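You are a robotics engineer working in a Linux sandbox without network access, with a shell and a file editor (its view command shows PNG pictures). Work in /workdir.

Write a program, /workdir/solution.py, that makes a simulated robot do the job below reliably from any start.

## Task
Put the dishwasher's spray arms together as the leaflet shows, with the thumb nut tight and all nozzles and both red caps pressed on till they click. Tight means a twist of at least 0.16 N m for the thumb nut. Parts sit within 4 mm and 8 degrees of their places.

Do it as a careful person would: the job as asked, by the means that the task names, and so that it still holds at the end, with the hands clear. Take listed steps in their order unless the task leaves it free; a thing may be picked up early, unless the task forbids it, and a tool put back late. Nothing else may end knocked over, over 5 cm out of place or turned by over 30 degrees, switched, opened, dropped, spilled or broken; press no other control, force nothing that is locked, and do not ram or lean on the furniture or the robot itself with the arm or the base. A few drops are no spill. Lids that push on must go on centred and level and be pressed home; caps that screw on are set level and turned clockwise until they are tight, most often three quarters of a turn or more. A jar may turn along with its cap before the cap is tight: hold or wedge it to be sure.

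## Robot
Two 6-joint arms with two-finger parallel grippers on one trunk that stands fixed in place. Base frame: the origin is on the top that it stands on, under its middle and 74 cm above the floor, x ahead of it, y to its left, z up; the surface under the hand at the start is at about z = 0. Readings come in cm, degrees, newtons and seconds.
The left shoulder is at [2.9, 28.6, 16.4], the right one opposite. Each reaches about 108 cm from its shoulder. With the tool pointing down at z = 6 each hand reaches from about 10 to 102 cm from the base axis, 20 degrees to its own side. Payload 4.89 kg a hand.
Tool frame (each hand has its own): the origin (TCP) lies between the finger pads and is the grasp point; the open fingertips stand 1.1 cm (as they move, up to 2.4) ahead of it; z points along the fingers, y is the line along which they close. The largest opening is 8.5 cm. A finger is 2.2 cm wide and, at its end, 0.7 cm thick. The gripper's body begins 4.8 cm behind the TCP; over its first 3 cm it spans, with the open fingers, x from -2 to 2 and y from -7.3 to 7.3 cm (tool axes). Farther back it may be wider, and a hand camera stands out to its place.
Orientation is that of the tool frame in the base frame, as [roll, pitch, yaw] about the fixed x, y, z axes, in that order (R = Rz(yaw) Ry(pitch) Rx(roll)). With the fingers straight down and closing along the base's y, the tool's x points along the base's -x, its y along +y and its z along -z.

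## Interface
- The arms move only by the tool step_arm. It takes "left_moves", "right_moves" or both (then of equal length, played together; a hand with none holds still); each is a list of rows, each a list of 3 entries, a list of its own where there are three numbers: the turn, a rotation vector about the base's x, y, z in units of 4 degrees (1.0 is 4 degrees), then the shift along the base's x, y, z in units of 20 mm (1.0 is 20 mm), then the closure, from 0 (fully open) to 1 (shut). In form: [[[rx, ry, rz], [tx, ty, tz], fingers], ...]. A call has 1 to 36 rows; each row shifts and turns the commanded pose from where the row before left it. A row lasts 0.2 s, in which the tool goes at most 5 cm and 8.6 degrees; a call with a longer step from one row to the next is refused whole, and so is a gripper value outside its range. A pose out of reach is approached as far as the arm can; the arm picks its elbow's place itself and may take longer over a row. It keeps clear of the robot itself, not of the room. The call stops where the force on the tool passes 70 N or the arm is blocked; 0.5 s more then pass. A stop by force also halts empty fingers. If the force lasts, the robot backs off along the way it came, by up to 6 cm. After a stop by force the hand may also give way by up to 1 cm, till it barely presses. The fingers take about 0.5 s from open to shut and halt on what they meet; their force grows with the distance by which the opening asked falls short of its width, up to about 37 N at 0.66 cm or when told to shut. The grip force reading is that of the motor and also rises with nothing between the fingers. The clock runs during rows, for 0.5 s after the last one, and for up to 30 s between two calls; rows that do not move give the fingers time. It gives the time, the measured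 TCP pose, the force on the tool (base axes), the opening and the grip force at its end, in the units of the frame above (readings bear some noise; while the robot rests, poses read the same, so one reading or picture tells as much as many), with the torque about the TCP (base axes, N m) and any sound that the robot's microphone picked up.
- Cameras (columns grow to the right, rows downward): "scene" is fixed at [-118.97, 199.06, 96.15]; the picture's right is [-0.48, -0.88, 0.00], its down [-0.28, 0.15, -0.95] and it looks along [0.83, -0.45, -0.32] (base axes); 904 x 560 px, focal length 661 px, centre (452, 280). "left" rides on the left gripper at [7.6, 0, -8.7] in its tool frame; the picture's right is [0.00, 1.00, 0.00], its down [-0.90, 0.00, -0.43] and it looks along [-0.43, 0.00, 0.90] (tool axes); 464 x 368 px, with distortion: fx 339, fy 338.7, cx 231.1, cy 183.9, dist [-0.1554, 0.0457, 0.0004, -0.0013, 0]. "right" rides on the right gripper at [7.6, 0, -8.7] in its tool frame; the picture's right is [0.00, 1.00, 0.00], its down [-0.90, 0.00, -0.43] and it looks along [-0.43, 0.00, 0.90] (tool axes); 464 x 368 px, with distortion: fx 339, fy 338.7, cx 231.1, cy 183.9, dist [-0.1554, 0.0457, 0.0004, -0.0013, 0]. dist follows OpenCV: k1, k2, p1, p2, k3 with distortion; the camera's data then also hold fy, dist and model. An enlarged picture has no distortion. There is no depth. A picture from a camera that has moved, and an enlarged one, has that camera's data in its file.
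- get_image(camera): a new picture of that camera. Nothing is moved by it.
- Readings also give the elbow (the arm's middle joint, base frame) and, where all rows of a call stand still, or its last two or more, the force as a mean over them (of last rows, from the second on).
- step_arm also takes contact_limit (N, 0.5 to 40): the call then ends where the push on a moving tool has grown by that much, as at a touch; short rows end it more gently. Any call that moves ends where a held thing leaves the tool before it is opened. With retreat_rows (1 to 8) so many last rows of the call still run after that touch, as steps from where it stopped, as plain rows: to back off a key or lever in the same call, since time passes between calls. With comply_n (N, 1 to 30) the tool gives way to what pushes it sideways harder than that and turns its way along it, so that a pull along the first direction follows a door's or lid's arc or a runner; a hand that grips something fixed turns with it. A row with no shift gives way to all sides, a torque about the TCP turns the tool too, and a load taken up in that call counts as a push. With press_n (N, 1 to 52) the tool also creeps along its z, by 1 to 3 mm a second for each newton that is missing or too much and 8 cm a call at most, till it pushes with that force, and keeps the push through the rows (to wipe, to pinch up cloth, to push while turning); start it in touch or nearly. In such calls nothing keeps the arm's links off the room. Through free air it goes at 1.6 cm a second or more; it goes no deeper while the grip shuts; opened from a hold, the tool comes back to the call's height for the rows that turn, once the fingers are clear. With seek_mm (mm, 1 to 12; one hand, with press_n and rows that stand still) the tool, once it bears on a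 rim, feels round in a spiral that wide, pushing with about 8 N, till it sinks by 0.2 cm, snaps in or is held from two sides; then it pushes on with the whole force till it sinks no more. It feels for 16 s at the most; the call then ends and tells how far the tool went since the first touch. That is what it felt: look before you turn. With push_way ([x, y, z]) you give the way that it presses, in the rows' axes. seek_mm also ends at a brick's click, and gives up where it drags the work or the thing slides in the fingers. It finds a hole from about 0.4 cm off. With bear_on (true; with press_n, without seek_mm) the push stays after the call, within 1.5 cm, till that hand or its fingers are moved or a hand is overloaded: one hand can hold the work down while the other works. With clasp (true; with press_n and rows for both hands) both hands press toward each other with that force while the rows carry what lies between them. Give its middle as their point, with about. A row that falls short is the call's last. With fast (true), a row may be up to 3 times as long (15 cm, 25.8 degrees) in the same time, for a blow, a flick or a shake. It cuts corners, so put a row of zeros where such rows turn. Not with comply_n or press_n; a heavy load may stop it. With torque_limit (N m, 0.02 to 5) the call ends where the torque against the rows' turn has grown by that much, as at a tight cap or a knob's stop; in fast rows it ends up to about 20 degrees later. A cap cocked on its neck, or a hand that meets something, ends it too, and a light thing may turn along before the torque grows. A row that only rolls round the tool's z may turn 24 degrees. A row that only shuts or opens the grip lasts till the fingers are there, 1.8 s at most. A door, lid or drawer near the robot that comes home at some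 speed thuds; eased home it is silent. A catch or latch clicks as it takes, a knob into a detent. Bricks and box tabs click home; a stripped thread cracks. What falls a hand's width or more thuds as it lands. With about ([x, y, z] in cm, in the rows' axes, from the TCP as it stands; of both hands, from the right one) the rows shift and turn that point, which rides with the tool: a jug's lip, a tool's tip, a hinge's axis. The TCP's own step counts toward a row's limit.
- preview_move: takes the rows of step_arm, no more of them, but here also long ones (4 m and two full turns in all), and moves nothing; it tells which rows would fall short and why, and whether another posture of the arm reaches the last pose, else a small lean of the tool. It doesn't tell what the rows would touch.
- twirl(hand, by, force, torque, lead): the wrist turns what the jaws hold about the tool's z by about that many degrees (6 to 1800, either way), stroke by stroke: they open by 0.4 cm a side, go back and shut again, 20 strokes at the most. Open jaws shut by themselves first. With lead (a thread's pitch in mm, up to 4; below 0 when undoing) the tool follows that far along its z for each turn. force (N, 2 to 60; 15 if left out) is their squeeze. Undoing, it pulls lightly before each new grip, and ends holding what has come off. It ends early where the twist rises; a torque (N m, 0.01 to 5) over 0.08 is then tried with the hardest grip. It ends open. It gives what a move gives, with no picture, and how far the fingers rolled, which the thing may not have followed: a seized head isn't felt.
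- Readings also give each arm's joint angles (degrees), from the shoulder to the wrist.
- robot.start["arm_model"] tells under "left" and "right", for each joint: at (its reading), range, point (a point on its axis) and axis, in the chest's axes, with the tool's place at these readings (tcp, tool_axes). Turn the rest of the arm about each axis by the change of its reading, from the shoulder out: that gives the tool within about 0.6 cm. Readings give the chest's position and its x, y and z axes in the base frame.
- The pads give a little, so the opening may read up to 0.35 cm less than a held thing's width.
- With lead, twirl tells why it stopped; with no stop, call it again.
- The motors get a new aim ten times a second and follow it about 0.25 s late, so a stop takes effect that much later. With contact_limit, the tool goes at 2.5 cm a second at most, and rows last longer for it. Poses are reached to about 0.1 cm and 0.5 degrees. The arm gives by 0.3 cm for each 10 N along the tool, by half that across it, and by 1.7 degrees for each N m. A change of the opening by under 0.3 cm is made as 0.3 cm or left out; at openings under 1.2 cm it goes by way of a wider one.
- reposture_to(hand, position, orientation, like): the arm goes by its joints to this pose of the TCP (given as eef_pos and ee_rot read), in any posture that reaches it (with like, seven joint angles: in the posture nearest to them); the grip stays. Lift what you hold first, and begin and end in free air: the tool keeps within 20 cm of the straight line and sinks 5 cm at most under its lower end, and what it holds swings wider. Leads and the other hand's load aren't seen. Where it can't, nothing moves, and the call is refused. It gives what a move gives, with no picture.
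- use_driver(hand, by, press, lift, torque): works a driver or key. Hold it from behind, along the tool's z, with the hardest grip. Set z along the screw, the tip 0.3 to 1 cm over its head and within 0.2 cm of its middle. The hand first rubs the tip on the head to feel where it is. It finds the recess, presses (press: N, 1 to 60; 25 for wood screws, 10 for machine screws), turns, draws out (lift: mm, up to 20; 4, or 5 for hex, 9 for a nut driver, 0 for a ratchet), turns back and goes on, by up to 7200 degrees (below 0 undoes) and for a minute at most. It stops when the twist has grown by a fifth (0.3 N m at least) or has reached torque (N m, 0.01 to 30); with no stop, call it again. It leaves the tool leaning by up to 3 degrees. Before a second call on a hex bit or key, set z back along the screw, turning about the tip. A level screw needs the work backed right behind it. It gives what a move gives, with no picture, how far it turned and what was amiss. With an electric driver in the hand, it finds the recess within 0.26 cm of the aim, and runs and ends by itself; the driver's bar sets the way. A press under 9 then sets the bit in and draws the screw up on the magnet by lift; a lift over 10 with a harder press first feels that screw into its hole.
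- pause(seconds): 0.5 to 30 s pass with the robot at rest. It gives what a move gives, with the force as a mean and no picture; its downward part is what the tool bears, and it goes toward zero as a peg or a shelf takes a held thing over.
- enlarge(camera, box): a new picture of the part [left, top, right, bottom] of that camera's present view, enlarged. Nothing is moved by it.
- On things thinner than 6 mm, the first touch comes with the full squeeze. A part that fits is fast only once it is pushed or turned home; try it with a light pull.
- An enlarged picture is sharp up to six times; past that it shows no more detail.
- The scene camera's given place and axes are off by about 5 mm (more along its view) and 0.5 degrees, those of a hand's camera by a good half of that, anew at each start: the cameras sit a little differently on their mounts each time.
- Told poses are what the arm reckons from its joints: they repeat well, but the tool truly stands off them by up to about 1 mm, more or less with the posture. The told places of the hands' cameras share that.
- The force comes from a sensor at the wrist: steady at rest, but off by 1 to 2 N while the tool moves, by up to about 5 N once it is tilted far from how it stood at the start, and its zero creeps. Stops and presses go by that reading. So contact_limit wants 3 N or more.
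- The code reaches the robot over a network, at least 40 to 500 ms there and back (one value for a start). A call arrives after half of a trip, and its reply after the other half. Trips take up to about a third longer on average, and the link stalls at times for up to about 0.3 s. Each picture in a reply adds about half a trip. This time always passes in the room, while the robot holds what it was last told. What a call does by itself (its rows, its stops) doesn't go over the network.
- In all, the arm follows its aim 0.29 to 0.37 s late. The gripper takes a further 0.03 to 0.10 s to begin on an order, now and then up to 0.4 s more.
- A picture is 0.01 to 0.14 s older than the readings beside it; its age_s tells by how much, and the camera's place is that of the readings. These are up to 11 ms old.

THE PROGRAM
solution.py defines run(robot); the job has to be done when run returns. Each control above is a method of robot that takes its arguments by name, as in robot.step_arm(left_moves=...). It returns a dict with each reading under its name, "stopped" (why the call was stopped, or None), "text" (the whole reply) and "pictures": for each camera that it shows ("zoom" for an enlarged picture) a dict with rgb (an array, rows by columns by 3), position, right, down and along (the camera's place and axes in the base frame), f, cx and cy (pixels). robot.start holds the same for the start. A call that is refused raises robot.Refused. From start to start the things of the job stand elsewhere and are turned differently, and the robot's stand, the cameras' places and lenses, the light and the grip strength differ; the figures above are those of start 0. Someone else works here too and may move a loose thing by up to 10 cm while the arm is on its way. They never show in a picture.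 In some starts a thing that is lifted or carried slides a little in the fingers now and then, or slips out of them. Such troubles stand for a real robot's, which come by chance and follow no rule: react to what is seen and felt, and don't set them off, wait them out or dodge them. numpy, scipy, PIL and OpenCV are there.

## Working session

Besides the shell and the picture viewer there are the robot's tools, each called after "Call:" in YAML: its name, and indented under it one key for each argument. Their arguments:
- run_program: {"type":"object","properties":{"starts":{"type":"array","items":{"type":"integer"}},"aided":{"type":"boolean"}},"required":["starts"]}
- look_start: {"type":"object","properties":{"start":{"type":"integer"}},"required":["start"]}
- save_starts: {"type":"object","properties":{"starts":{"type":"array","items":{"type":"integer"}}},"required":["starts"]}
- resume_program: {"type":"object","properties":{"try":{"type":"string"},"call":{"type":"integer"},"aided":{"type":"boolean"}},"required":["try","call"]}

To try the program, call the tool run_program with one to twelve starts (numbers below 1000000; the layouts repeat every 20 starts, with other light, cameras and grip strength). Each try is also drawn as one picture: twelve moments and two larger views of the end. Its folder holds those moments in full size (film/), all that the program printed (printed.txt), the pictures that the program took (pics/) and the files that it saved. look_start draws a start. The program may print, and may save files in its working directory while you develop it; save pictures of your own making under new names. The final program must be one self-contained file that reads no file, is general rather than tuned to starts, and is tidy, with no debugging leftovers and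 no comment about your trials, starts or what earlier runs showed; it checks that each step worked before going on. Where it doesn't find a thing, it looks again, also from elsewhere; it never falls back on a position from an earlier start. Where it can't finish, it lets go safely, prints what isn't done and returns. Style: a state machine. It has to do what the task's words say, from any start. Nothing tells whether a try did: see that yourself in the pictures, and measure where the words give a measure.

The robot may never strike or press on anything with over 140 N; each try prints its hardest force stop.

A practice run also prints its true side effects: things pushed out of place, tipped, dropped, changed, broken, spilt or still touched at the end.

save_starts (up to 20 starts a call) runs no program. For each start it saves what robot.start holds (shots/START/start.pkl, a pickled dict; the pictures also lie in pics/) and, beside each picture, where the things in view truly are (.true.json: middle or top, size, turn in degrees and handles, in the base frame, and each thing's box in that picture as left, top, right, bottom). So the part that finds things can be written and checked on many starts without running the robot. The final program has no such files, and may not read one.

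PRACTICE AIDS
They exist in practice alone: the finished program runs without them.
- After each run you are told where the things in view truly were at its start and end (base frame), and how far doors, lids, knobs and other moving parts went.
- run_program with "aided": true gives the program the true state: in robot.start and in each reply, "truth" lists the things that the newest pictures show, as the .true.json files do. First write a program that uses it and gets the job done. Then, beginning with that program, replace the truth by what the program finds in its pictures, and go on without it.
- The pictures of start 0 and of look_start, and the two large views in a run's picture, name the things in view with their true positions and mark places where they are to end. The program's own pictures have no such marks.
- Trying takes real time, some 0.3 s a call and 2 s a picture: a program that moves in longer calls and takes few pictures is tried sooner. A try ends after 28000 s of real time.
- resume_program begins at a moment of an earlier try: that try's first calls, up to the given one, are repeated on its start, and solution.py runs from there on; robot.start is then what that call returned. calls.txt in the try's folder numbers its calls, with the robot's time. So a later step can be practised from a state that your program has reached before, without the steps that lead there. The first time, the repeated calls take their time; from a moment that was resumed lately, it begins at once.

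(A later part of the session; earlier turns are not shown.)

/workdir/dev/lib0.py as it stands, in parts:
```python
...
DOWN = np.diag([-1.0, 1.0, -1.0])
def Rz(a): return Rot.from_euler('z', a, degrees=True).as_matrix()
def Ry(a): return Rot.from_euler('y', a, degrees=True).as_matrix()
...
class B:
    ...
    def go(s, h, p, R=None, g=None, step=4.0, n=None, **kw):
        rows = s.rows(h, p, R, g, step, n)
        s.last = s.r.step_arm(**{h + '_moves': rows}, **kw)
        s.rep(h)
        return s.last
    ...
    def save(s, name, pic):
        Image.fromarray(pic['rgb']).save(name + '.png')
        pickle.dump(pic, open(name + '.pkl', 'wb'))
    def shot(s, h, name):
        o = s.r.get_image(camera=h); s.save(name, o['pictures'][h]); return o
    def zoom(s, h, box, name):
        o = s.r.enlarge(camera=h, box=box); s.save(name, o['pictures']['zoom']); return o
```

Call:
run_program:
  starts: [0]
  aided: true

```text
start 0: the program ran to its end; ended at 16 s after 17 calls; force stops 0; side effects: none; picture: runs/003_start0/film.png
truly, at the start (base frame, cm): filter screen middle [44.1, 40.4, 1.1], turned -89.0 degrees; bearing ring middle [33.1, 42.6, 0.9], turned -89.0 degrees; wash arm middle [37.4, 28.2, 1.7], turned 1.0 degrees; rinse arm middle [37.5, -26.5, 1.7], turned -90.0 degrees; thumb nut middle [47.5, -38.0, 1.2], turned 0.0 degrees; flushing cap middle [26.1, 43.0, 1.1], turned 1.0 degrees; flushing cap middle [26.2, 36.0, 1.1], turned 1.0 degrees; wash arm leaflet middle [64.5, 0.0, 13.3], turned -90.0 degrees; right wash arm tray middle [37.5, -34.5, 0.7], turned -90.0 degrees; left wash arm tray middle [37.2, 35.7, 0.7], turned -89.0 degrees
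truly, at the end (base frame, cm): spindle foot middle [27.0, 2.9, 4.6], turned -150.0 degrees; filter screen middle [44.1, 40.4, 1.1], turned -89.0 degrees; bearing ring middle [33.1, 42.6, 0.9], turned -89.0 degrees; wash arm middle [37.4, 28.2, 1.7], turned 1.0 degrees; rinse arm middle [37.5, -26.5, 1.7], turned -90.0 degrees; flushing cap middle [26.1, 43.0, 1.1], turned 1.0 degrees; flushing cap middle [26.2, 36.0, 1.1], turned 1.0 degrees; left wash arm tray middle [37.2, 35.7, 0.7], turned -89.0 degrees; wash arm leaflet middle [64.5, 0.0, 13.3], turned -90.0 degrees; right wash arm tray middle [37.5, -34.5, 0.7], turned -90.0 degrees
'centre': [37.5, -34.5, 0.7], 'size': [26.5, 32.5, 1.4], 'yaw': -90.0, 'tilt': 0, 'foot_top_z': [0.0, 1.4]}
{'name': 'red staff t-shirt', 'centre': [18.8, -63.7, 4.4], 'corners': [[25.9, -54.6, 0.3], [4.0, -57.3, 0.7], [8.6, -72.1, 0.2], [26.3, -70.1, 6.1]], 'top_z': 14.4, 'own_corners': [[17.9, -54.3, 0.5], [20.7, -64.7, 0.2], [5.8, -55.6, 1.2], [24.7, -56.7, 0.1]], 'lies_open': 0.12, 'neck': [15.5, -74.8, 0.5]}
{'name': 'spindle foot', 'centre': [27.0, 2.9, 4.6], 'size': [12.0, 12.0, 9.1], 'yaw': -150.0, 'tilt': 0, 'foot_top_z': [0.0, 9.1]}
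{'name': 'filter screen', 'centre': [44.1, 40.4, 1.1], 'size': [11.0, 11.0, 1.4], 'yaw': -89.0, 'tilt': 0, 'foot_top_z': [0.4, 1.8]}
{'name': 'bearing ring', 'centre': [33.1, 42.6, 0.9], 'size': [2.9, 2.9, 1.0], 'yaw': -89.0, 'tilt': 0, 'foot_top_z': [0.4, 1.4]}
{'name': 'wash arm', 'centre': [37.4, 28.2, 1.7], 'size': [28.0, 3.9, 2.6], 'yaw': 1.0, 'tilt': 0, 'foot_top_z': [0.4, 3.1]}
{'name': 'rinse arm', 'centre': [37.5, -26.5, 1.7], 'size': [3.2, 28.2, 2.5], 'yaw': -90.0, 'tilt': 0, 'foot_top_z': [0.4, 2.9]}
{'name': 'thumb nut', 'centre': [47.5, -38.0, 1.2], 'size': [2.9, 2.9, 1.5], 'yaw': 0.0, 'tilt': 0, 'foot_top_z': [0.4, 1.9]}
{'name': 'rinse nozzle', 'centre': [27.0, -34.0, 1.3], 'size': [1.5, 1.5, 1.7], 'yaw': 0.0, 'tilt': 0, 'foot_top_z': [0.4, 2.1]}
{'name': 'rinse nozzle', 'centre': [27.0, -41.5, 1.3], 'size': [1.5, 1.5, 1.7], 'yaw': 0.0, 'tilt': 0, 'foot_top_z': [0.4, 2.1]}
{'name': 'rinse nozzle', 'centre': [33.2, -34.0, 1.3], 'size': [1.5, 1.5, 1.7], 'yaw': 0.0, 'tilt': 0, 'foot_top_z': [0.4, 2.1]}
{'name': 'rinse nozzle', 'centre': [33.2, -41.5, 1.3], 'size': [1.5, 1.5, 1.7], 'yaw': 0.0, 'tilt': 0, 'foot_top_z': [0.4, 2.1]}
{'name': 'rinse nozzle', 'centre': [39.4, -34.0, 1.3], 'size': [1.5, 1.5, 1.7], 'yaw': 0.0, 'tilt': 0, 'foot_top_z': [0.4, 2.1]}
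{'name': 'rinse nozzle', 'centre': [39.4, -41.5, 1.3], 'size': [1.5, 1.5, 1.7], 'yaw': 0.0, 'tilt': 0, 'foot_top_z': [0.4, 2.1]}
{'name': 'flushing cap', 'centre': [26.1, 43.0, 1.1], 'size': [2.1, 2.1, 1.4], 'yaw': 1.0, 'tilt': 0, 'foot_top_z': [0.4, 1.9]}
{'name': 'flushing cap', 'centre': [26.2, 36.0, 1.1], 'size': [2.1, 2.1, 1.4], 'yaw': 1.0, 'tilt': 0, 'foot_top_z': [0.4, 1.9]}
{'name': 'left wash arm tray', 'centre': [37.2, 35.7, 0.7], 'size': [26.5, 32.5, 1.4], 'yaw': -89.0, 'tilt': 0, 'foot_top_z': [0.0, 1.4]}
{'name': 'right wash arm tray', 'centre': [37.5, -34.5, 0.7], 'size': [26.5, 32.5, 1.4], 'yaw': -90.0, 'tilt': 0, 'foot_top_z': [0.0, 1.4]}
```

```bash
cd /workdir/runs/003_start0; ls . pics film; head -c 3500 printed.txt; cat calls.txt | head -20
```

```text
.:
calls.txt
film
film.png
leaf.pkl
leaf.png
leaf2.pkl
leaf2.png
leafz.pkl
leafz.png
leafz0.pkl
leafz0.png
leafz1.pkl
leafz1.png
leafz2.pkl
leafz2.png
leafz3.pkl
leafz3.png
ltray.pkl
ltray.png
mid.pkl
mid.png
pics
printed.txt
rtray.pkl
rtray.png
solution.py

film:
00_0s.png
01_0s.png
02_6s.png
03_6s.png
04_6s.png
05_6s.png
06_11s.png
07_11s.png
08_11s.png
09_11s.png
10_16s.png
11_16s.png

pics:
000_left.json
000_left.png
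000_right.json
000_right.png
000_scene.json
000_scene.png
005_left.json
005_left.png
007_left.json
007_left.png
008_zoom.json
008_zoom.png
009_zoom.json
009_zoom.png
010_zoom.json
010_zoom.png
011_zoom.json
011_zoom.png
012_zoom.json
012_zoom.png
015_left.json
015_left.png
017_right.json
017_right.png
019_right.json
019_right.png
 right t 1.9 [39.94, -34.94, 29.96] [179.9, 0.2, 180.0] F [0.5, -0.1, 0.2] T [0.03, 0.08, 0.0] gap 8.51 0.0 stop None []
dict_keys(['stopped', 'text', 'time_s', 'left_eef_pos', 'left_ee_rot', 'left_wrist_force', 'left_wrist_torque', 'left_finger_gap', 'left_grasp_force', 'left_joint angles', 'left_elbow', 'right_eef_pos', 'right_ee_rot', 'right_wrist_force', 'right_wrist_torque', 'right_finger_gap', 'right_grasp_force', 'right_joint angles', 'right_elbow', "right joints allow a turn about the tool's z of", 'chest position', 'chest axes', 'truth', 'pictures']) dict_keys([])
time_s: 1.9
left_eef_pos: [53.38, 17.24, 35.38]
left_ee_rot: [180.0, 0.0, -180.0]
left_wrist_force: [0.2, 0.0, -0.1]
left_wrist_torque: [-0.01, 0.03, 0.0]
left_finger_gap: 8.51
left_grasp_force: 0.0
left_joint angles: [13.1, 3.5, 0.0, 85.4, 88.9, 90.0, 13.0]
left_elbow: [8.41, 40.7, 58.81]
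right_eef_pos: [39.94, -34.94, 29.96]
right_ee_rot: [179.9, 0.2, 180.0]
right_wrist_force: [0.5, -0.1, 0.2]
right_wrist_torque: [0.03, 0.08, 0.0]
right_finger_gap: 8.51
right_grasp_force: 0.0
right_joint angles: [-11.1, -24.1, 0.0, 115.6, 91.7, 89.9, -11.1]
right_elbow: [-10.89, -38.0, 55.2]
right joints allow a turn about the tool's z of: [180.0, -160.0]
chest position: [-0.01, 0.0, 16.4]
chest axes: [[1.0, -0.0001, 0.0], [0.0001, 1.0, 0.0], [0.0, 0.0, 1.0]]
 left t 4.0 [38.02, 0.0, 32.02] [179.9, 0.0, -180.0] F [0.4, 0.6, 0.4] T [-0.08, 0.07, 0.01] gap 8.51 0.2 stop None []
 left t 5.7 [42.05, 0.04, 21.99] [-179.7, 34.9, -179.8] F [0.7, 1.4, 1.7] T [-0.1, 0.24, -0.09] gap 8.51 0.0 stop None []
 left t 7.1 [35.96, 0.0, 24.08] [179.8, 42.3, 179.7] F [0.6, 1.7, 1.9] T [-0.1, 0.28, -0.17] gap 8.51 0.0 stop None []
1.26 times; it has an f, cx and cy of its own {'position': array([24.55,  0.09, 25.23]), 'right': array([0.0035, 1.    , 0.0016]), 'down': array([ 0.3791, -0.0028,  0.9253]), 'along': array([ 0.9254, -0.0027, -0.3791]), 'f': 428.5, 'cx': 232.7, 'cy': 228.0, 'age_s': 0.033} (374, 464, 3)
 left t 11.2 [37.03, 34.96, 28.02] [-179.6, -25.0, -179.9] F [-0.9, -1.2, -0.1] T [0.09, -0.14, -0.08] gap 8.51 0.2 stop None []
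 right t 13.0 [36.95, -35.06, 28.09] [179.9, -25.1, -179.9] F [0.4, 1.2, 0.8] T [-0.14, 0.02, 0.08] gap 8.51 0.1 stop None []
 right t 15.8 [33.01, 0.11, 27.96] [-179.8, -25.1, -179.9] F [0.3, 0.9, 0.8] T [-0.1, 0.02, 0.04] gap 8.51 0.1 stop None []
{'name': 'spindle foot', 'centre': [27.0, 2.9, 4.6], 'size': [12.0, 12.0, 9.1], 'yaw': -150.0, 'tilt': 0, 'foot_top_z': [0.0, 9.1]}
{'name': 'filter screen', 'centre': [44.1, 40.4, 1.1], 'size': [11.0, 11.0, 1.4], 'yaw': -89.0, 'tilt': 0, 'foot_top_z': [0.4, 1.8]}
{'name': 'bearing ring', 'centre': [33.1, 42.6, 0.9], 'size': [2.9, 2.9, 1.0], 'yaw': -89.0, 'tilt': 0, 'foot_top_z': [0.4, 1.4]}
{'name': 'wash arm', 'centre': [37.4, 28.2, 1.7], 'size': [28.0, 3.9, 2.6], 'yaw': 1.0, 'tilt': 0, 'foot_top_z': [0.4, 3.1]}
{'name': 'rinse arm', 'centre': [37.5, -26.5, 1.7], 'size': [3.2, 28.2, 2.5], 'yaw': -90.0, 'tilt': 0, 'foot_top_z': [0.4, 2.9]}
{'name': 'thumb nut', 'centre': [47.5, -38.0, 1.2], 'size': [2.9, 2.9, 1.5], 'yaw': 0.0, 'tilt': 0, 'foot_top_z': [0.4, 1.9]}
{'name': 'flushing cap', 'centre': [26.1, 43.0, 1.1], 'size': [2.1, 2.1, 1.4], 'yaw': 1.0, 'tilt': 0, 'foot_top_z': [0.4, 1.9]}
{'name': 'flushing cap', 'centre': [26.2, 36.0, 1.1], 'size': [2.1, 2.1, 1.4], 'yaw': 1.0, 'tilt': 0, 'foot_top_z': [0.4, 1.9]}
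{'name': 'left wash arm tray', 'centre': [37.2, 35.7, 0.7], 'size': [26.5, 32.5, 1.4], 'yaw': -89.0, 'tilt'1 1.9 s step_arm
2 4.0 s step_arm
3 5.7 s step_arm
4 5.8 s get_image
5 7.1 s step_arm
6 7.2 s get_image
7 7.4 s enlarge
8 7.7 s enlarge
9 8.0 s enlarge
10 8.2 s enlarge
11 8.5 s enlarge
12 11.2 s step_arm
13 11.3 s get_image
14 13.0 s step_arm
15 13.2 s get_image
16 15.8 s step_arm
17 15.9 s get_image
```

View /workdir/runs/003_start0/leafz.png

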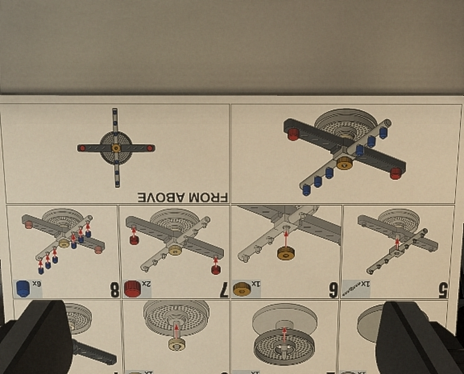

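```bash
cd /workdir; cp dev/lib0.py solution.py; cat >> solution.py <<'EOF'
def proj(pic, P):
    d = np.array(P) - pic['position']
    return pic['cx'] + pic['f'] * (d @ pic['right']) / (d @ pic['along']), pic['cy'] + pic['f'] * (d @ pic['down']) / (d @ pic['along'])
def run(robot):
    b = B(robot)
    b.go('right', [40, -35, 30], DOWN)
    b.go('left', [38, 0, 32], DOWN)
    b.go('left', [40, 0, 31], Ry(-50) @ DOWN)
    o = b.shot('left', 'leaf')
    pic = o['pictures']['left']
    k = 0
    for r, (x, z) in enumerate([(66.5, 20.0), (63, 13), (59, 5)]):
        for c, y in enumerate([15, 5, -5, -15]):
            u, v = proj(pic, [x, y, z])
            u = pic['cx'] + (u - pic['cx']) * 0.98
            b.zoom('left', [int(u - 58), int(v - 48), int(u + 58), int(v + 48)], 'p%d%d' % (r, c))
EOF
```

```text
(no output)
```

Call:
run_program:
  starts: [0]

```text
start 0: the program crashed; ended at 9 s after 13 calls; force stops 0; side effects: none; picture: runs/004_start0/film.png
truly, at the start (base frame, cm): filter screen middle [44.1, 40.4, 1.1], turned -89.0 degrees; bearing ring middle [33.1, 42.6, 0.9], turned -89.0 degrees; wash arm middle [37.4, 28.2, 1.7], turned 1.0 degrees; rinse arm middle [37.5, -26.5, 1.7], turned -90.0 degrees; thumb nut middle [47.5, -38.0, 1.2], turned 0.0 degrees; flushing cap middle [26.1, 43.0, 1.1], turned 1.0 degrees; flushing cap middle [26.2, 36.0, 1.1], turned 1.0 degrees; wash arm leaflet middle [64.5, 0.0, 13.3], turned -90.0 degrees; right wash arm tray middle [37.5, -34.5, 0.7], turned -90.0 degrees; left wash arm tray middle [37.2, 35.7, 0.7], turned -89.0 degrees
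truly, at the end (base frame, cm): filter screen middle [44.1, 40.4, 1.1], turned -89.0 degrees; bearing ring middle [33.1, 42.6, 0.9], turned -89.0 degrees; wash arm middle [37.4, 28.2, 1.7], turned 1.0 degrees; rinse arm middle [37.5, -26.5, 1.7], turned -90.0 degrees; thumb nut middle [47.5, -38.0, 1.2], turned 0.0 degrees; rinse nozzle middle [33.2, -34.0, 1.3], turned 0.0 degrees; rinse nozzle middle [33.2, -41.5, 1.3], turned 0.0 degrees; rinse nozzle middle [39.4, -34.0, 1.3], turned 0.0 degrees; rinse nozzle middle [39.4, -41.5, 1.3], turned 0.0 degrees; flushing cap middle [26.1, 43.0, 1.1], turned 1.0 degrees; flushing cap middle [26.2, 36.0, 1.1], turned 1.0 degrees; right wash arm tray middle [37.5, -34.5, 0.7], turned -90.0 degrees; wash arm leaflet middle [64.5, 0.0, 13.3], turned -90.0 degrees; red staff t-shirt middle [18.8, -63.7, 4.4], its own corners (two of the hem, then the upper outer ends) [[17.9, -54.3, 0.5], [20.7, -64.7, 0.2], [5.8, -55.6, 1.2], [24.7, -56.7, 0.1]], the middle of its top edge [15.5, -74.8, 0.5], 12% lying open
 right t 1.9 [39.94, -34.94, 29.96] [179.9, 0.2, 180.0] F [0.5, -0.1, 0.2] T [0.03, 0.08, 0.0] gap 8.51 0.0 stop None []
 left t 4.0 [38.02, 0.0, 32.02] [179.9, 0.0, -180.0] F [0.4, 0.6, 0.4] T [-0.08, 0.07, 0.01] gap 8.51 0.2 stop None []
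 left t 6.1 [40.02, 0.04, 31.0] [-179.9, 50.0, -179.9] F [0.5, 1.3, 2.3] T [-0.03, 0.34, -0.15] gap 8.51 0.0 stop None []
Traceback (most recent call last):
  File "solution.py", line 51, in run
    b.zoom('left', [int(u - 58), int(v - 48), int(u + 58), int(v + 48)], 'p%d%d' % (r, c))
    ~~~~~~^^^^^^^^^^^^^^^^^^^^^^^^^^^^^^^^^^^^^^^^^^^^^^^^^^^^^^^^^^^^^^^^^^^^^^^^^^^^^^^^
  File "solution.py", line 35, in zoom
    o = s.r.enlarge(camera=h, box=box); s.save(name, o['pictures']['zoom']); return o
Refused: -25 is not a number from 0 to 368
```

```bash
cd /workdir; cat > dev/mont.py <<'EOF'
import sys
from PIL import Image
out=sys.argv[1]; cols=int(sys.argv[2]); sc=float(sys.argv[3]); fs=sys.argv[4:]
rot=False
if fs[0]=='-r': rot=True; fs=fs[1:]
ims=[Image.open(f).convert('RGB') for f in fs]
if rot: ims=[i.rotate(180) for i in ims]
ims=[i.resize((int(i.width*sc),int(i.height*sc)),Image.LANCZOS) for i in ims]
w=max(i.width for i in ims); h=max(i.height for i in ims)
rows=(len(ims)+cols-1)//cols
M=Image.new('RGB',(w*cols,h*rows))
for k,i in enumerate(ims): M.paste(i,((k%cols)*w,(k//cols)*h))
M.save(out)
EOF
python3 dev/mont.py /tmp/m.png 3 1.0 runs/003_start0/{ltray,mid,rtray}.png
```

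```text
(no output)
```

View /tmp/m.png

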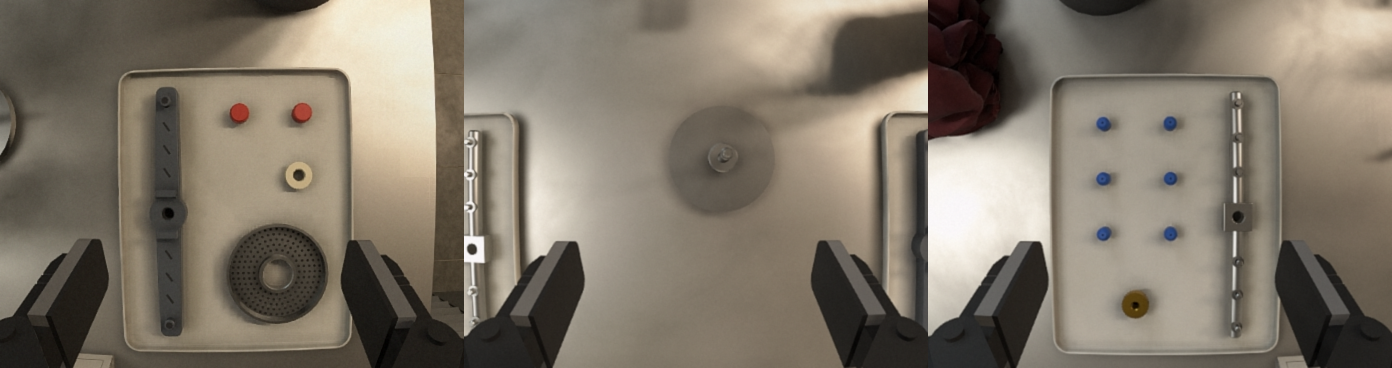

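```bash
cd /workdir; python3 dev/mont.py /tmp/m.png 4 0.95 -r runs/004_start0/p0{0,1,2,3}.png runs/004_start0/p1{0,1,2,3}.png; python3 dev/mont.py /tmp/m2.png 1 2 -r runs/004_start0/leaf.png
```

```text
(no output)
```

View /tmp/m.png

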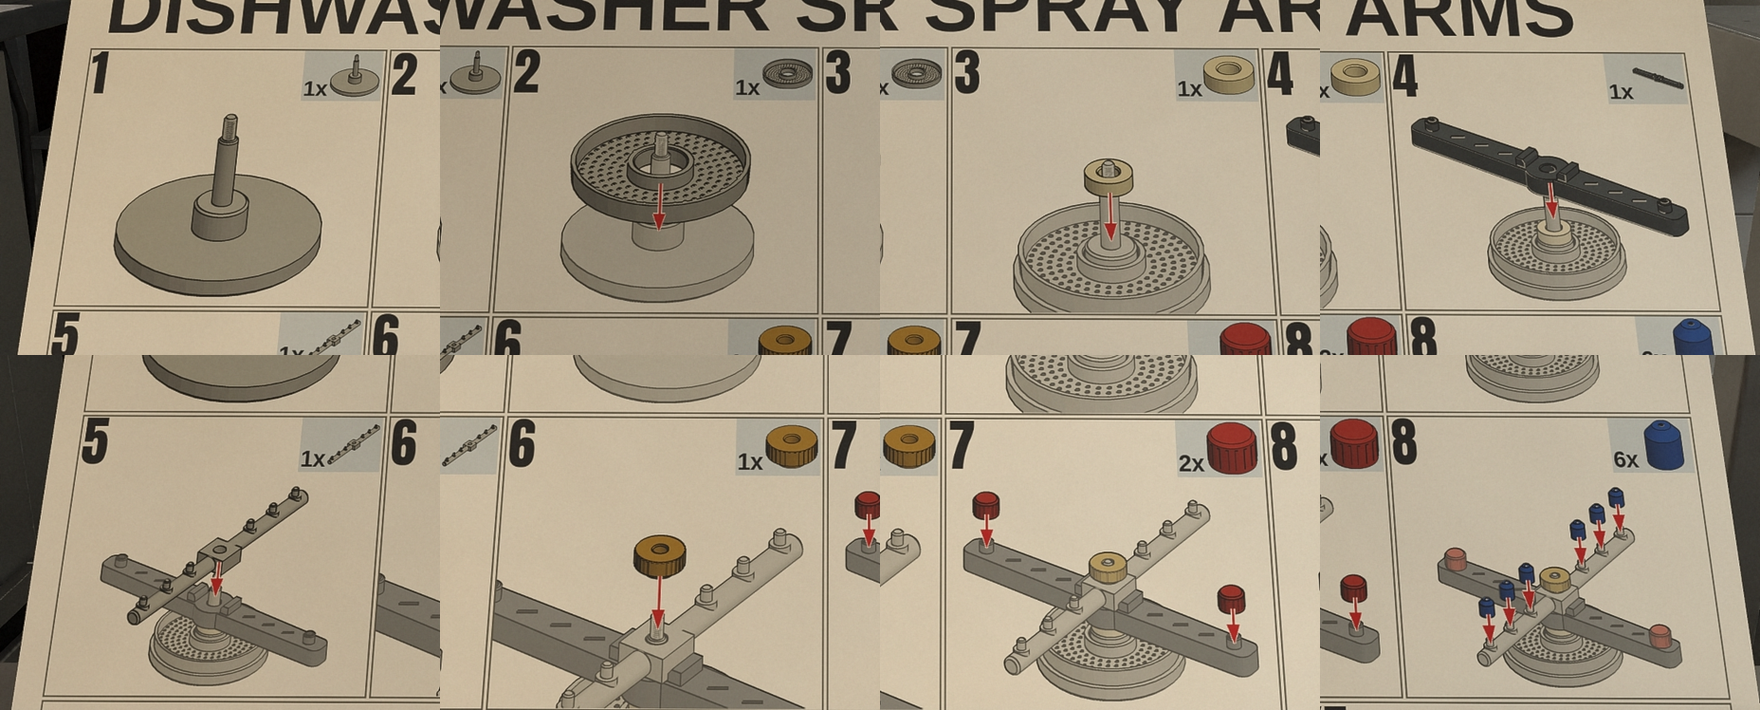

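View /tmp/m2.png

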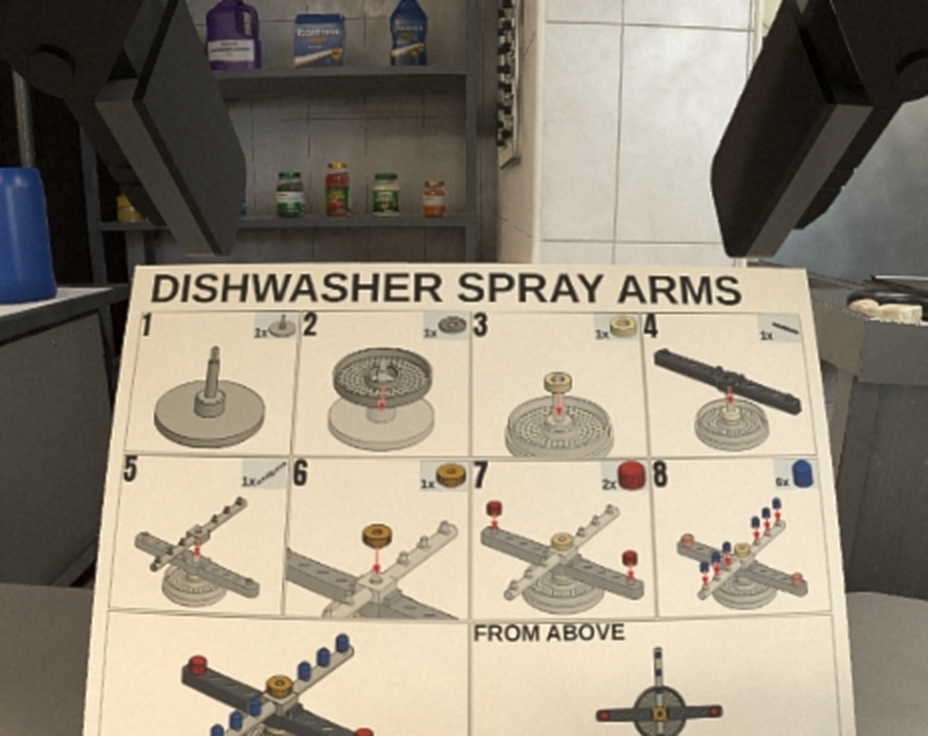

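```bash
cd /workdir; cat >> dev/lib0.py <<'EOF'
def proj(pic, P):
    d = np.array(P) - pic['position']
    return pic['cx'] + pic['f'] * (d @ pic['right']) / (d @ pic['along']), pic['cy'] + pic['f'] * (d @ pic['down']) / (d @ pic['along'])
CAM = np.array([7.6, 0, -8.7]); AL = np.array([-0.43, 0, 0.903])
def aim(P, dist, elev, az):
    R = Rz(az) @ Ry(-(64.5 - elev)) @ DOWN
    return np.array(P) - R @ AL * dist - R @ CAM, R
def zoom_at(b, h, P, half, name):
    o = b.r.get_image(camera=h); pic = o['pictures'][h]
    u, v = proj(pic, P); d = (np.array(P) - pic['position']) @ pic['along']
    w = 339 * half / d
    box = [int(max(0, u - w)), int(max(0, v - w * .793)), int(min(464, u + w)), int(min(368, v + w * .793))]
    return b.zoom(h, box, name)
EOF
cp dev/lib0.py solution.py; cat >> solution.py <<'EOF'
def run(robot):
    b = B(robot)
    b.go('right', [40, -35, 30], DOWN)
    b.go('left', [38, 25, 32], DOWN)
    F = np.array([27.0, 2.9, 0])
    p, R = aim(F + [0, 0, 5], 24, 25, -90); print(p)
    b.go('left', p + [0, 0, 10], R); b.go('left', p, R)
    zoom_at(b, 'left', F + [0, 0, 4.5], 7.5, 'foot')
    zoom_at(b, 'left', F + [0, 0, 7.8], 2.5, 'foottip')
    zoom_at(b, 'left', F + [0, 0, 2.5], 3, 'footboss')
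    b.go('left', [38, 25, 30], Rz(-90) @ DOWN)
    for name, P, half, az in [('screen', [44.1, 40.4, 1.1], 6.2, -60), ('ring', [33.1, 42.6, 0.9], 2.4, -60), ('cap', [26.2, 36, 1.1], 2.2, -90), ('washhub', [37.4, 28.2, 1.7], 4, -90), ('washend', [25.0, 28.0, 1.7], 2.5, -90)]:
        p, R = aim(P, 22, 35, az); print(p)
        b.go('left', p, R)
        zoom_at(b, 'left', P, half, name)
    for name, P, half in [('screen', [44.1, 40.4, 1.1], 7), ('ring', [33.1, 42.6, 0.9], 2.4), ('washhub', [37.4, 28.2, 1.7], 4), ('washend', [25.0, 28.0, 1.7], 2.5)]:
        p, R = aim(P, 22, 90, 0)
        b.go('left', p, R)
        zoom_at(b, 'left', P, half, name + '_top')
    for name, P, half, az in [('nut', [47.5, -38, 1.2], 2.4, 90), ('noz', [33.2, -34, 1.3], 2.2, 90), ('rinsehub', [37.5, -26.5, 1.7], 3, 90), ('rinseend', [26, -26.5, 1.7], 4, 90)]:
        p, R = aim(P, 22, 35, az); print(p)
        b.go('right', p, R)
        zoom_at(b, 'right', P, half, name)
    for name, P, half in [('nut', [47.5, -38, 1.2], 2.4), ('noz', [33.2, -34, 1.3], 2.2), ('rinsehub', [37.5, -26.5, 1.7], 3), ('rinseend', [28, -26.5, 1.7], 7)]:
        p, R = aim(P, 22, 90, 0)
        b.go('right', p, R)
        zoom_at(b, 'right', P, half, name + '_top')
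EOF
```

```text
(no output)
```

Call:
run_program:
  starts: [0]
  aided: true

```text
start 0: the program ran to its end; ended at 49 s after 62 calls; force stops 0; side effects: none; picture: runs/005_start0/film.png
truly, at the start (base frame, cm): filter screen middle [44.1, 40.4, 1.1], turned -89.0 degrees; bearing ring middle [33.1, 42.6, 0.9], turned -89.0 degrees; wash arm middle [37.4, 28.2, 1.7], turned 1.0 degrees; rinse arm middle [37.5, -26.5, 1.7], turned -90.0 degrees; thumb nut middle [47.5, -38.0, 1.2], turned 0.0 degrees; flushing cap middle [26.1, 43.0, 1.1], turned 1.0 degrees; flushing cap middle [26.2, 36.0, 1.1], turned 1.0 degrees; wash arm leaflet middle [64.5, 0.0, 13.3], turned -90.0 degrees; right wash arm tray middle [37.5, -34.5, 0.7], turned -90.0 degrees; left wash arm tray middle [37.2, 35.7, 0.7], turned -89.0 degrees
truly, at the end (base frame, cm): filter screen middle [44.1, 40.4, 1.1], turned -89.0 degrees; bearing ring middle [33.1, 42.6, 0.9], turned -89.0 degrees; wash arm middle [37.4, 28.2, 1.7], turned 1.0 degrees; rinse arm middle [37.5, -26.5, 1.7], turned -90.0 degrees; rinse nozzle middle [27.0, -34.0, 1.3], turned 0.0 degrees; rinse nozzle middle [27.0, -41.5, 1.3], turned 0.0 degrees; rinse nozzle middle [33.2, -34.0, 1.3], turned 0.0 degrees; rinse nozzle middle [33.2, -41.5, 1.3], turned 0.0 degrees; rinse nozzle middle [39.4, -34.0, 1.3], turned 0.0 degrees; flushing cap middle [26.1, 43.0, 1.1], turned 1.0 degrees; flushing cap middle [26.2, 36.0, 1.1], turned 1.0 degrees; right wash arm tray middle [37.5, -34.5, 0.7], turned -90.0 degrees; left wash arm tray middle [37.2, 35.7, 0.7], turned -89.0 degrees; left sauce pump tray middle [29.7, -14.1, -23.9], turned -90.0 degrees; red staff t-shirt middle [18.8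, -63.7, 4.4], its own corners (two of the hem, then the upper outer ends) [[17.9, -54.3, 0.5], [20.7, -64.7, 0.2], [5.8, -55.6, 1.2], [24.7, -56.7, 0.1]], the middle of its top edge [15.5, -74.8, 0.5], 12% lying open; right sauce pump tray middle [29.7, -42.3, -23.9], turned -90.0 degrees
 0.0 stop None []
[40.54136847 46.56373062  9.90248388]
 left t 13.9 [40.54, 46.57, 9.87] [-179.7, 29.5, 120.1] F [0.1, -1.5, 0.5] T [0.26, 0.02, 0.06] gap 8.51 0.0 stop None []
[29.54136847 48.76373062  9.70248388]
 left t 15.6 [30.64, 48.56, 9.67] [179.9, 29.4, 120.1] F [0.5, -0.8, -0.5] T [0.1, 0.07, 0.02] gap 8.51 0.0 stop None []
[26.2        43.11726307  9.90248388]
 left t 17.0 [30.6, 48.43, 9.7] [-179.9, 29.3, 119.5] F [0.9, -1.3, -0.1] T [0.21, 0.11, 0.02] gap 8.51 0.0 stop None []
[37.4        35.31726307 10.50248388]
 left t 19.0 [37.34, 35.22, 10.48] [-180.0, 29.2, 90.0] F [-0.1, -1.9, -0.3] T [0.21, -0.01, 0.03] gap 8.51 0.1 stop None []
[25.         35.11726307 10.50248388]
 left t 20.7 [30.82, 35.27, 10.5] [179.8, 29.4, 90.1] F [0.8, -2.0, -0.3] T [0.23, 0.08, -0.04] gap 8.51 0.0 stop None []
 left t 24.5 [47.18, 40.29, 11.92] [179.8, -25.3, -180.0] F [-0.5, -0.4, -0.2] T [-0.01, -0.09, -0.02] gap 8.51 0.0 stop None []
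 left t 26.2 [36.24, 42.59, 11.74] [-179.4, -25.3, 179.7] F [-0.8, -0.8, 0.0] T [0.06, -0.13, -0.05] gap 8.51 0.0 stop None []
 left t 28.2 [40.53, 28.19, 12.66] [179.5, -25.7, 180.0] F [-0.8, 0.0, -1.0] T [-0.05, -0.06, 0.0] gap 8.51 0.1 stop None []
 left t 30.1 [28.1, 28.06, 12.58] [-179.7, -25.4, -179.7] F [-0.7, -0.7, -0.2] T [0.04, -0.12, -0.06] gap 8.51 0.1 stop None []
[ 47.5        -45.11726307  10.00248388]
 right t 33.7 [47.41, -45.12, 10.04] [-179.9, 29.7, -89.9] F [0.3, -0.1, -0.1] T [-0.01, 0.03, 0.05] gap 8.51 0.1 stop None []
[ 33.2        -41.11726307  10.10248388]
 right t 35.7 [33.24, -41.01, 10.11] [-179.8, 29.3, -90.1] F [0.0, -0.8, -0.2] T [0.12, -0.02, 0.04] gap 8.51 0.2 stop None []
[ 37.5        -33.61726307  10.50248388]
 right t 37.4 [37.44, -33.6, 10.51] [179.6, 29.4, -90.0] F [0.3, -0.8, -0.3] T [0.12, 0.0, 0.05] gap 8.51 0.1 stop None []
[ 26.         -33.61726307  10.50248388]
 right t 39.2 [30.72, -33.72, 10.52] [-179.9, 29.7, -90.0] F [0.5, -0.7, -0.4] T [0.11, 0.06, 0.06] gap 8.51 0.1 stop None []
 right t 42.9 [50.58, -38.01, 12.07] [179.9, -25.7, -179.8] F [-0.5, 1.3, 0.3] T [-0.18, -0.04, 0.1] gap 8.51 0.1 stop None []
 right t 44.9 [36.35, -34.01, 12.23] [179.9, -25.3, 179.8] F [0.3, 1.1, 0.5] T [-0.13, 0.02, 0.1] gap 8.51 0.0 stop None []
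 right t 46.7 [40.62, -26.48, 12.55] [180.0, -25.6, 179.8] F [-0.3, 1.1, 0.7] T [-0.14, -0.06, 0.08] gap 8.51 0.0 stop None []
 right t 48.5 [31.16, -26.53, 12.62] [-180.0, -25.5, -179.7] F [0.5, 1.0, 0.4] T [-0.12, 0.07, 0.08] gap 8.51 0.1 stop None []
```

```bash
cd /workdir; head -8 runs/005_start0/printed.txt; python3 dev/mont.py /tmp/m.png 4 1 -r runs/005_start0/{foot,foottip,footboss,screen,ring,cap,washhub,washend,nut,noz,rinsehub,rinseend}.png; python3 dev/mont.py /tmp/m2.png 4 1 runs/005_start0/*_top.png
```

```text
 right t 1.9 [40.0, -35.03, 29.94] [179.9, 0.2, 180.0] F [0.0, 0.3, 0.5] T [-0.04, 0.01, 0.0] gap 8.51 0.0 stop None []
 left t 3.6 [37.93, 24.96, 31.91] [-179.9, 0.1, -180.0] F [0.4, -0.2, 0.9] T [0.03, 0.05, 0.0] gap 8.51 0.2 stop None []
[27.         13.25002554 13.27938134]
 left t 6.9 [27.08, 13.28, 23.39] [179.8, 39.6, 89.9] F [0.7, -2.3, -0.7] T [0.21, 0.09, -0.02] gap 8.51 0.0 stop None []
 left t 8.2 [26.94, 13.22, 13.29] [-179.9, 39.4, 89.9] F [0.2, -2.4, -0.5] T [0.22, 0.0, 0.04] gap 8.51 0.1 stop None []
 left t 11.6 [38.0, 25.03, 30.07] [179.8, 0.1, 90.2] F [-0.2, 0.1, 0.3] T [-0.02, -0.03, -0.02] gap 8.51 0.0 stop None []
[40.54136847 46.56373062  9.90248388]
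 left t 13.9 [40.54, 46.57, 9.87] [-179.7, 29.5, 120.1] F [0.1, -1.5, 0.5] T [0.26, 0.02, 0.06] gap 8.51 0.0 stop None []
```

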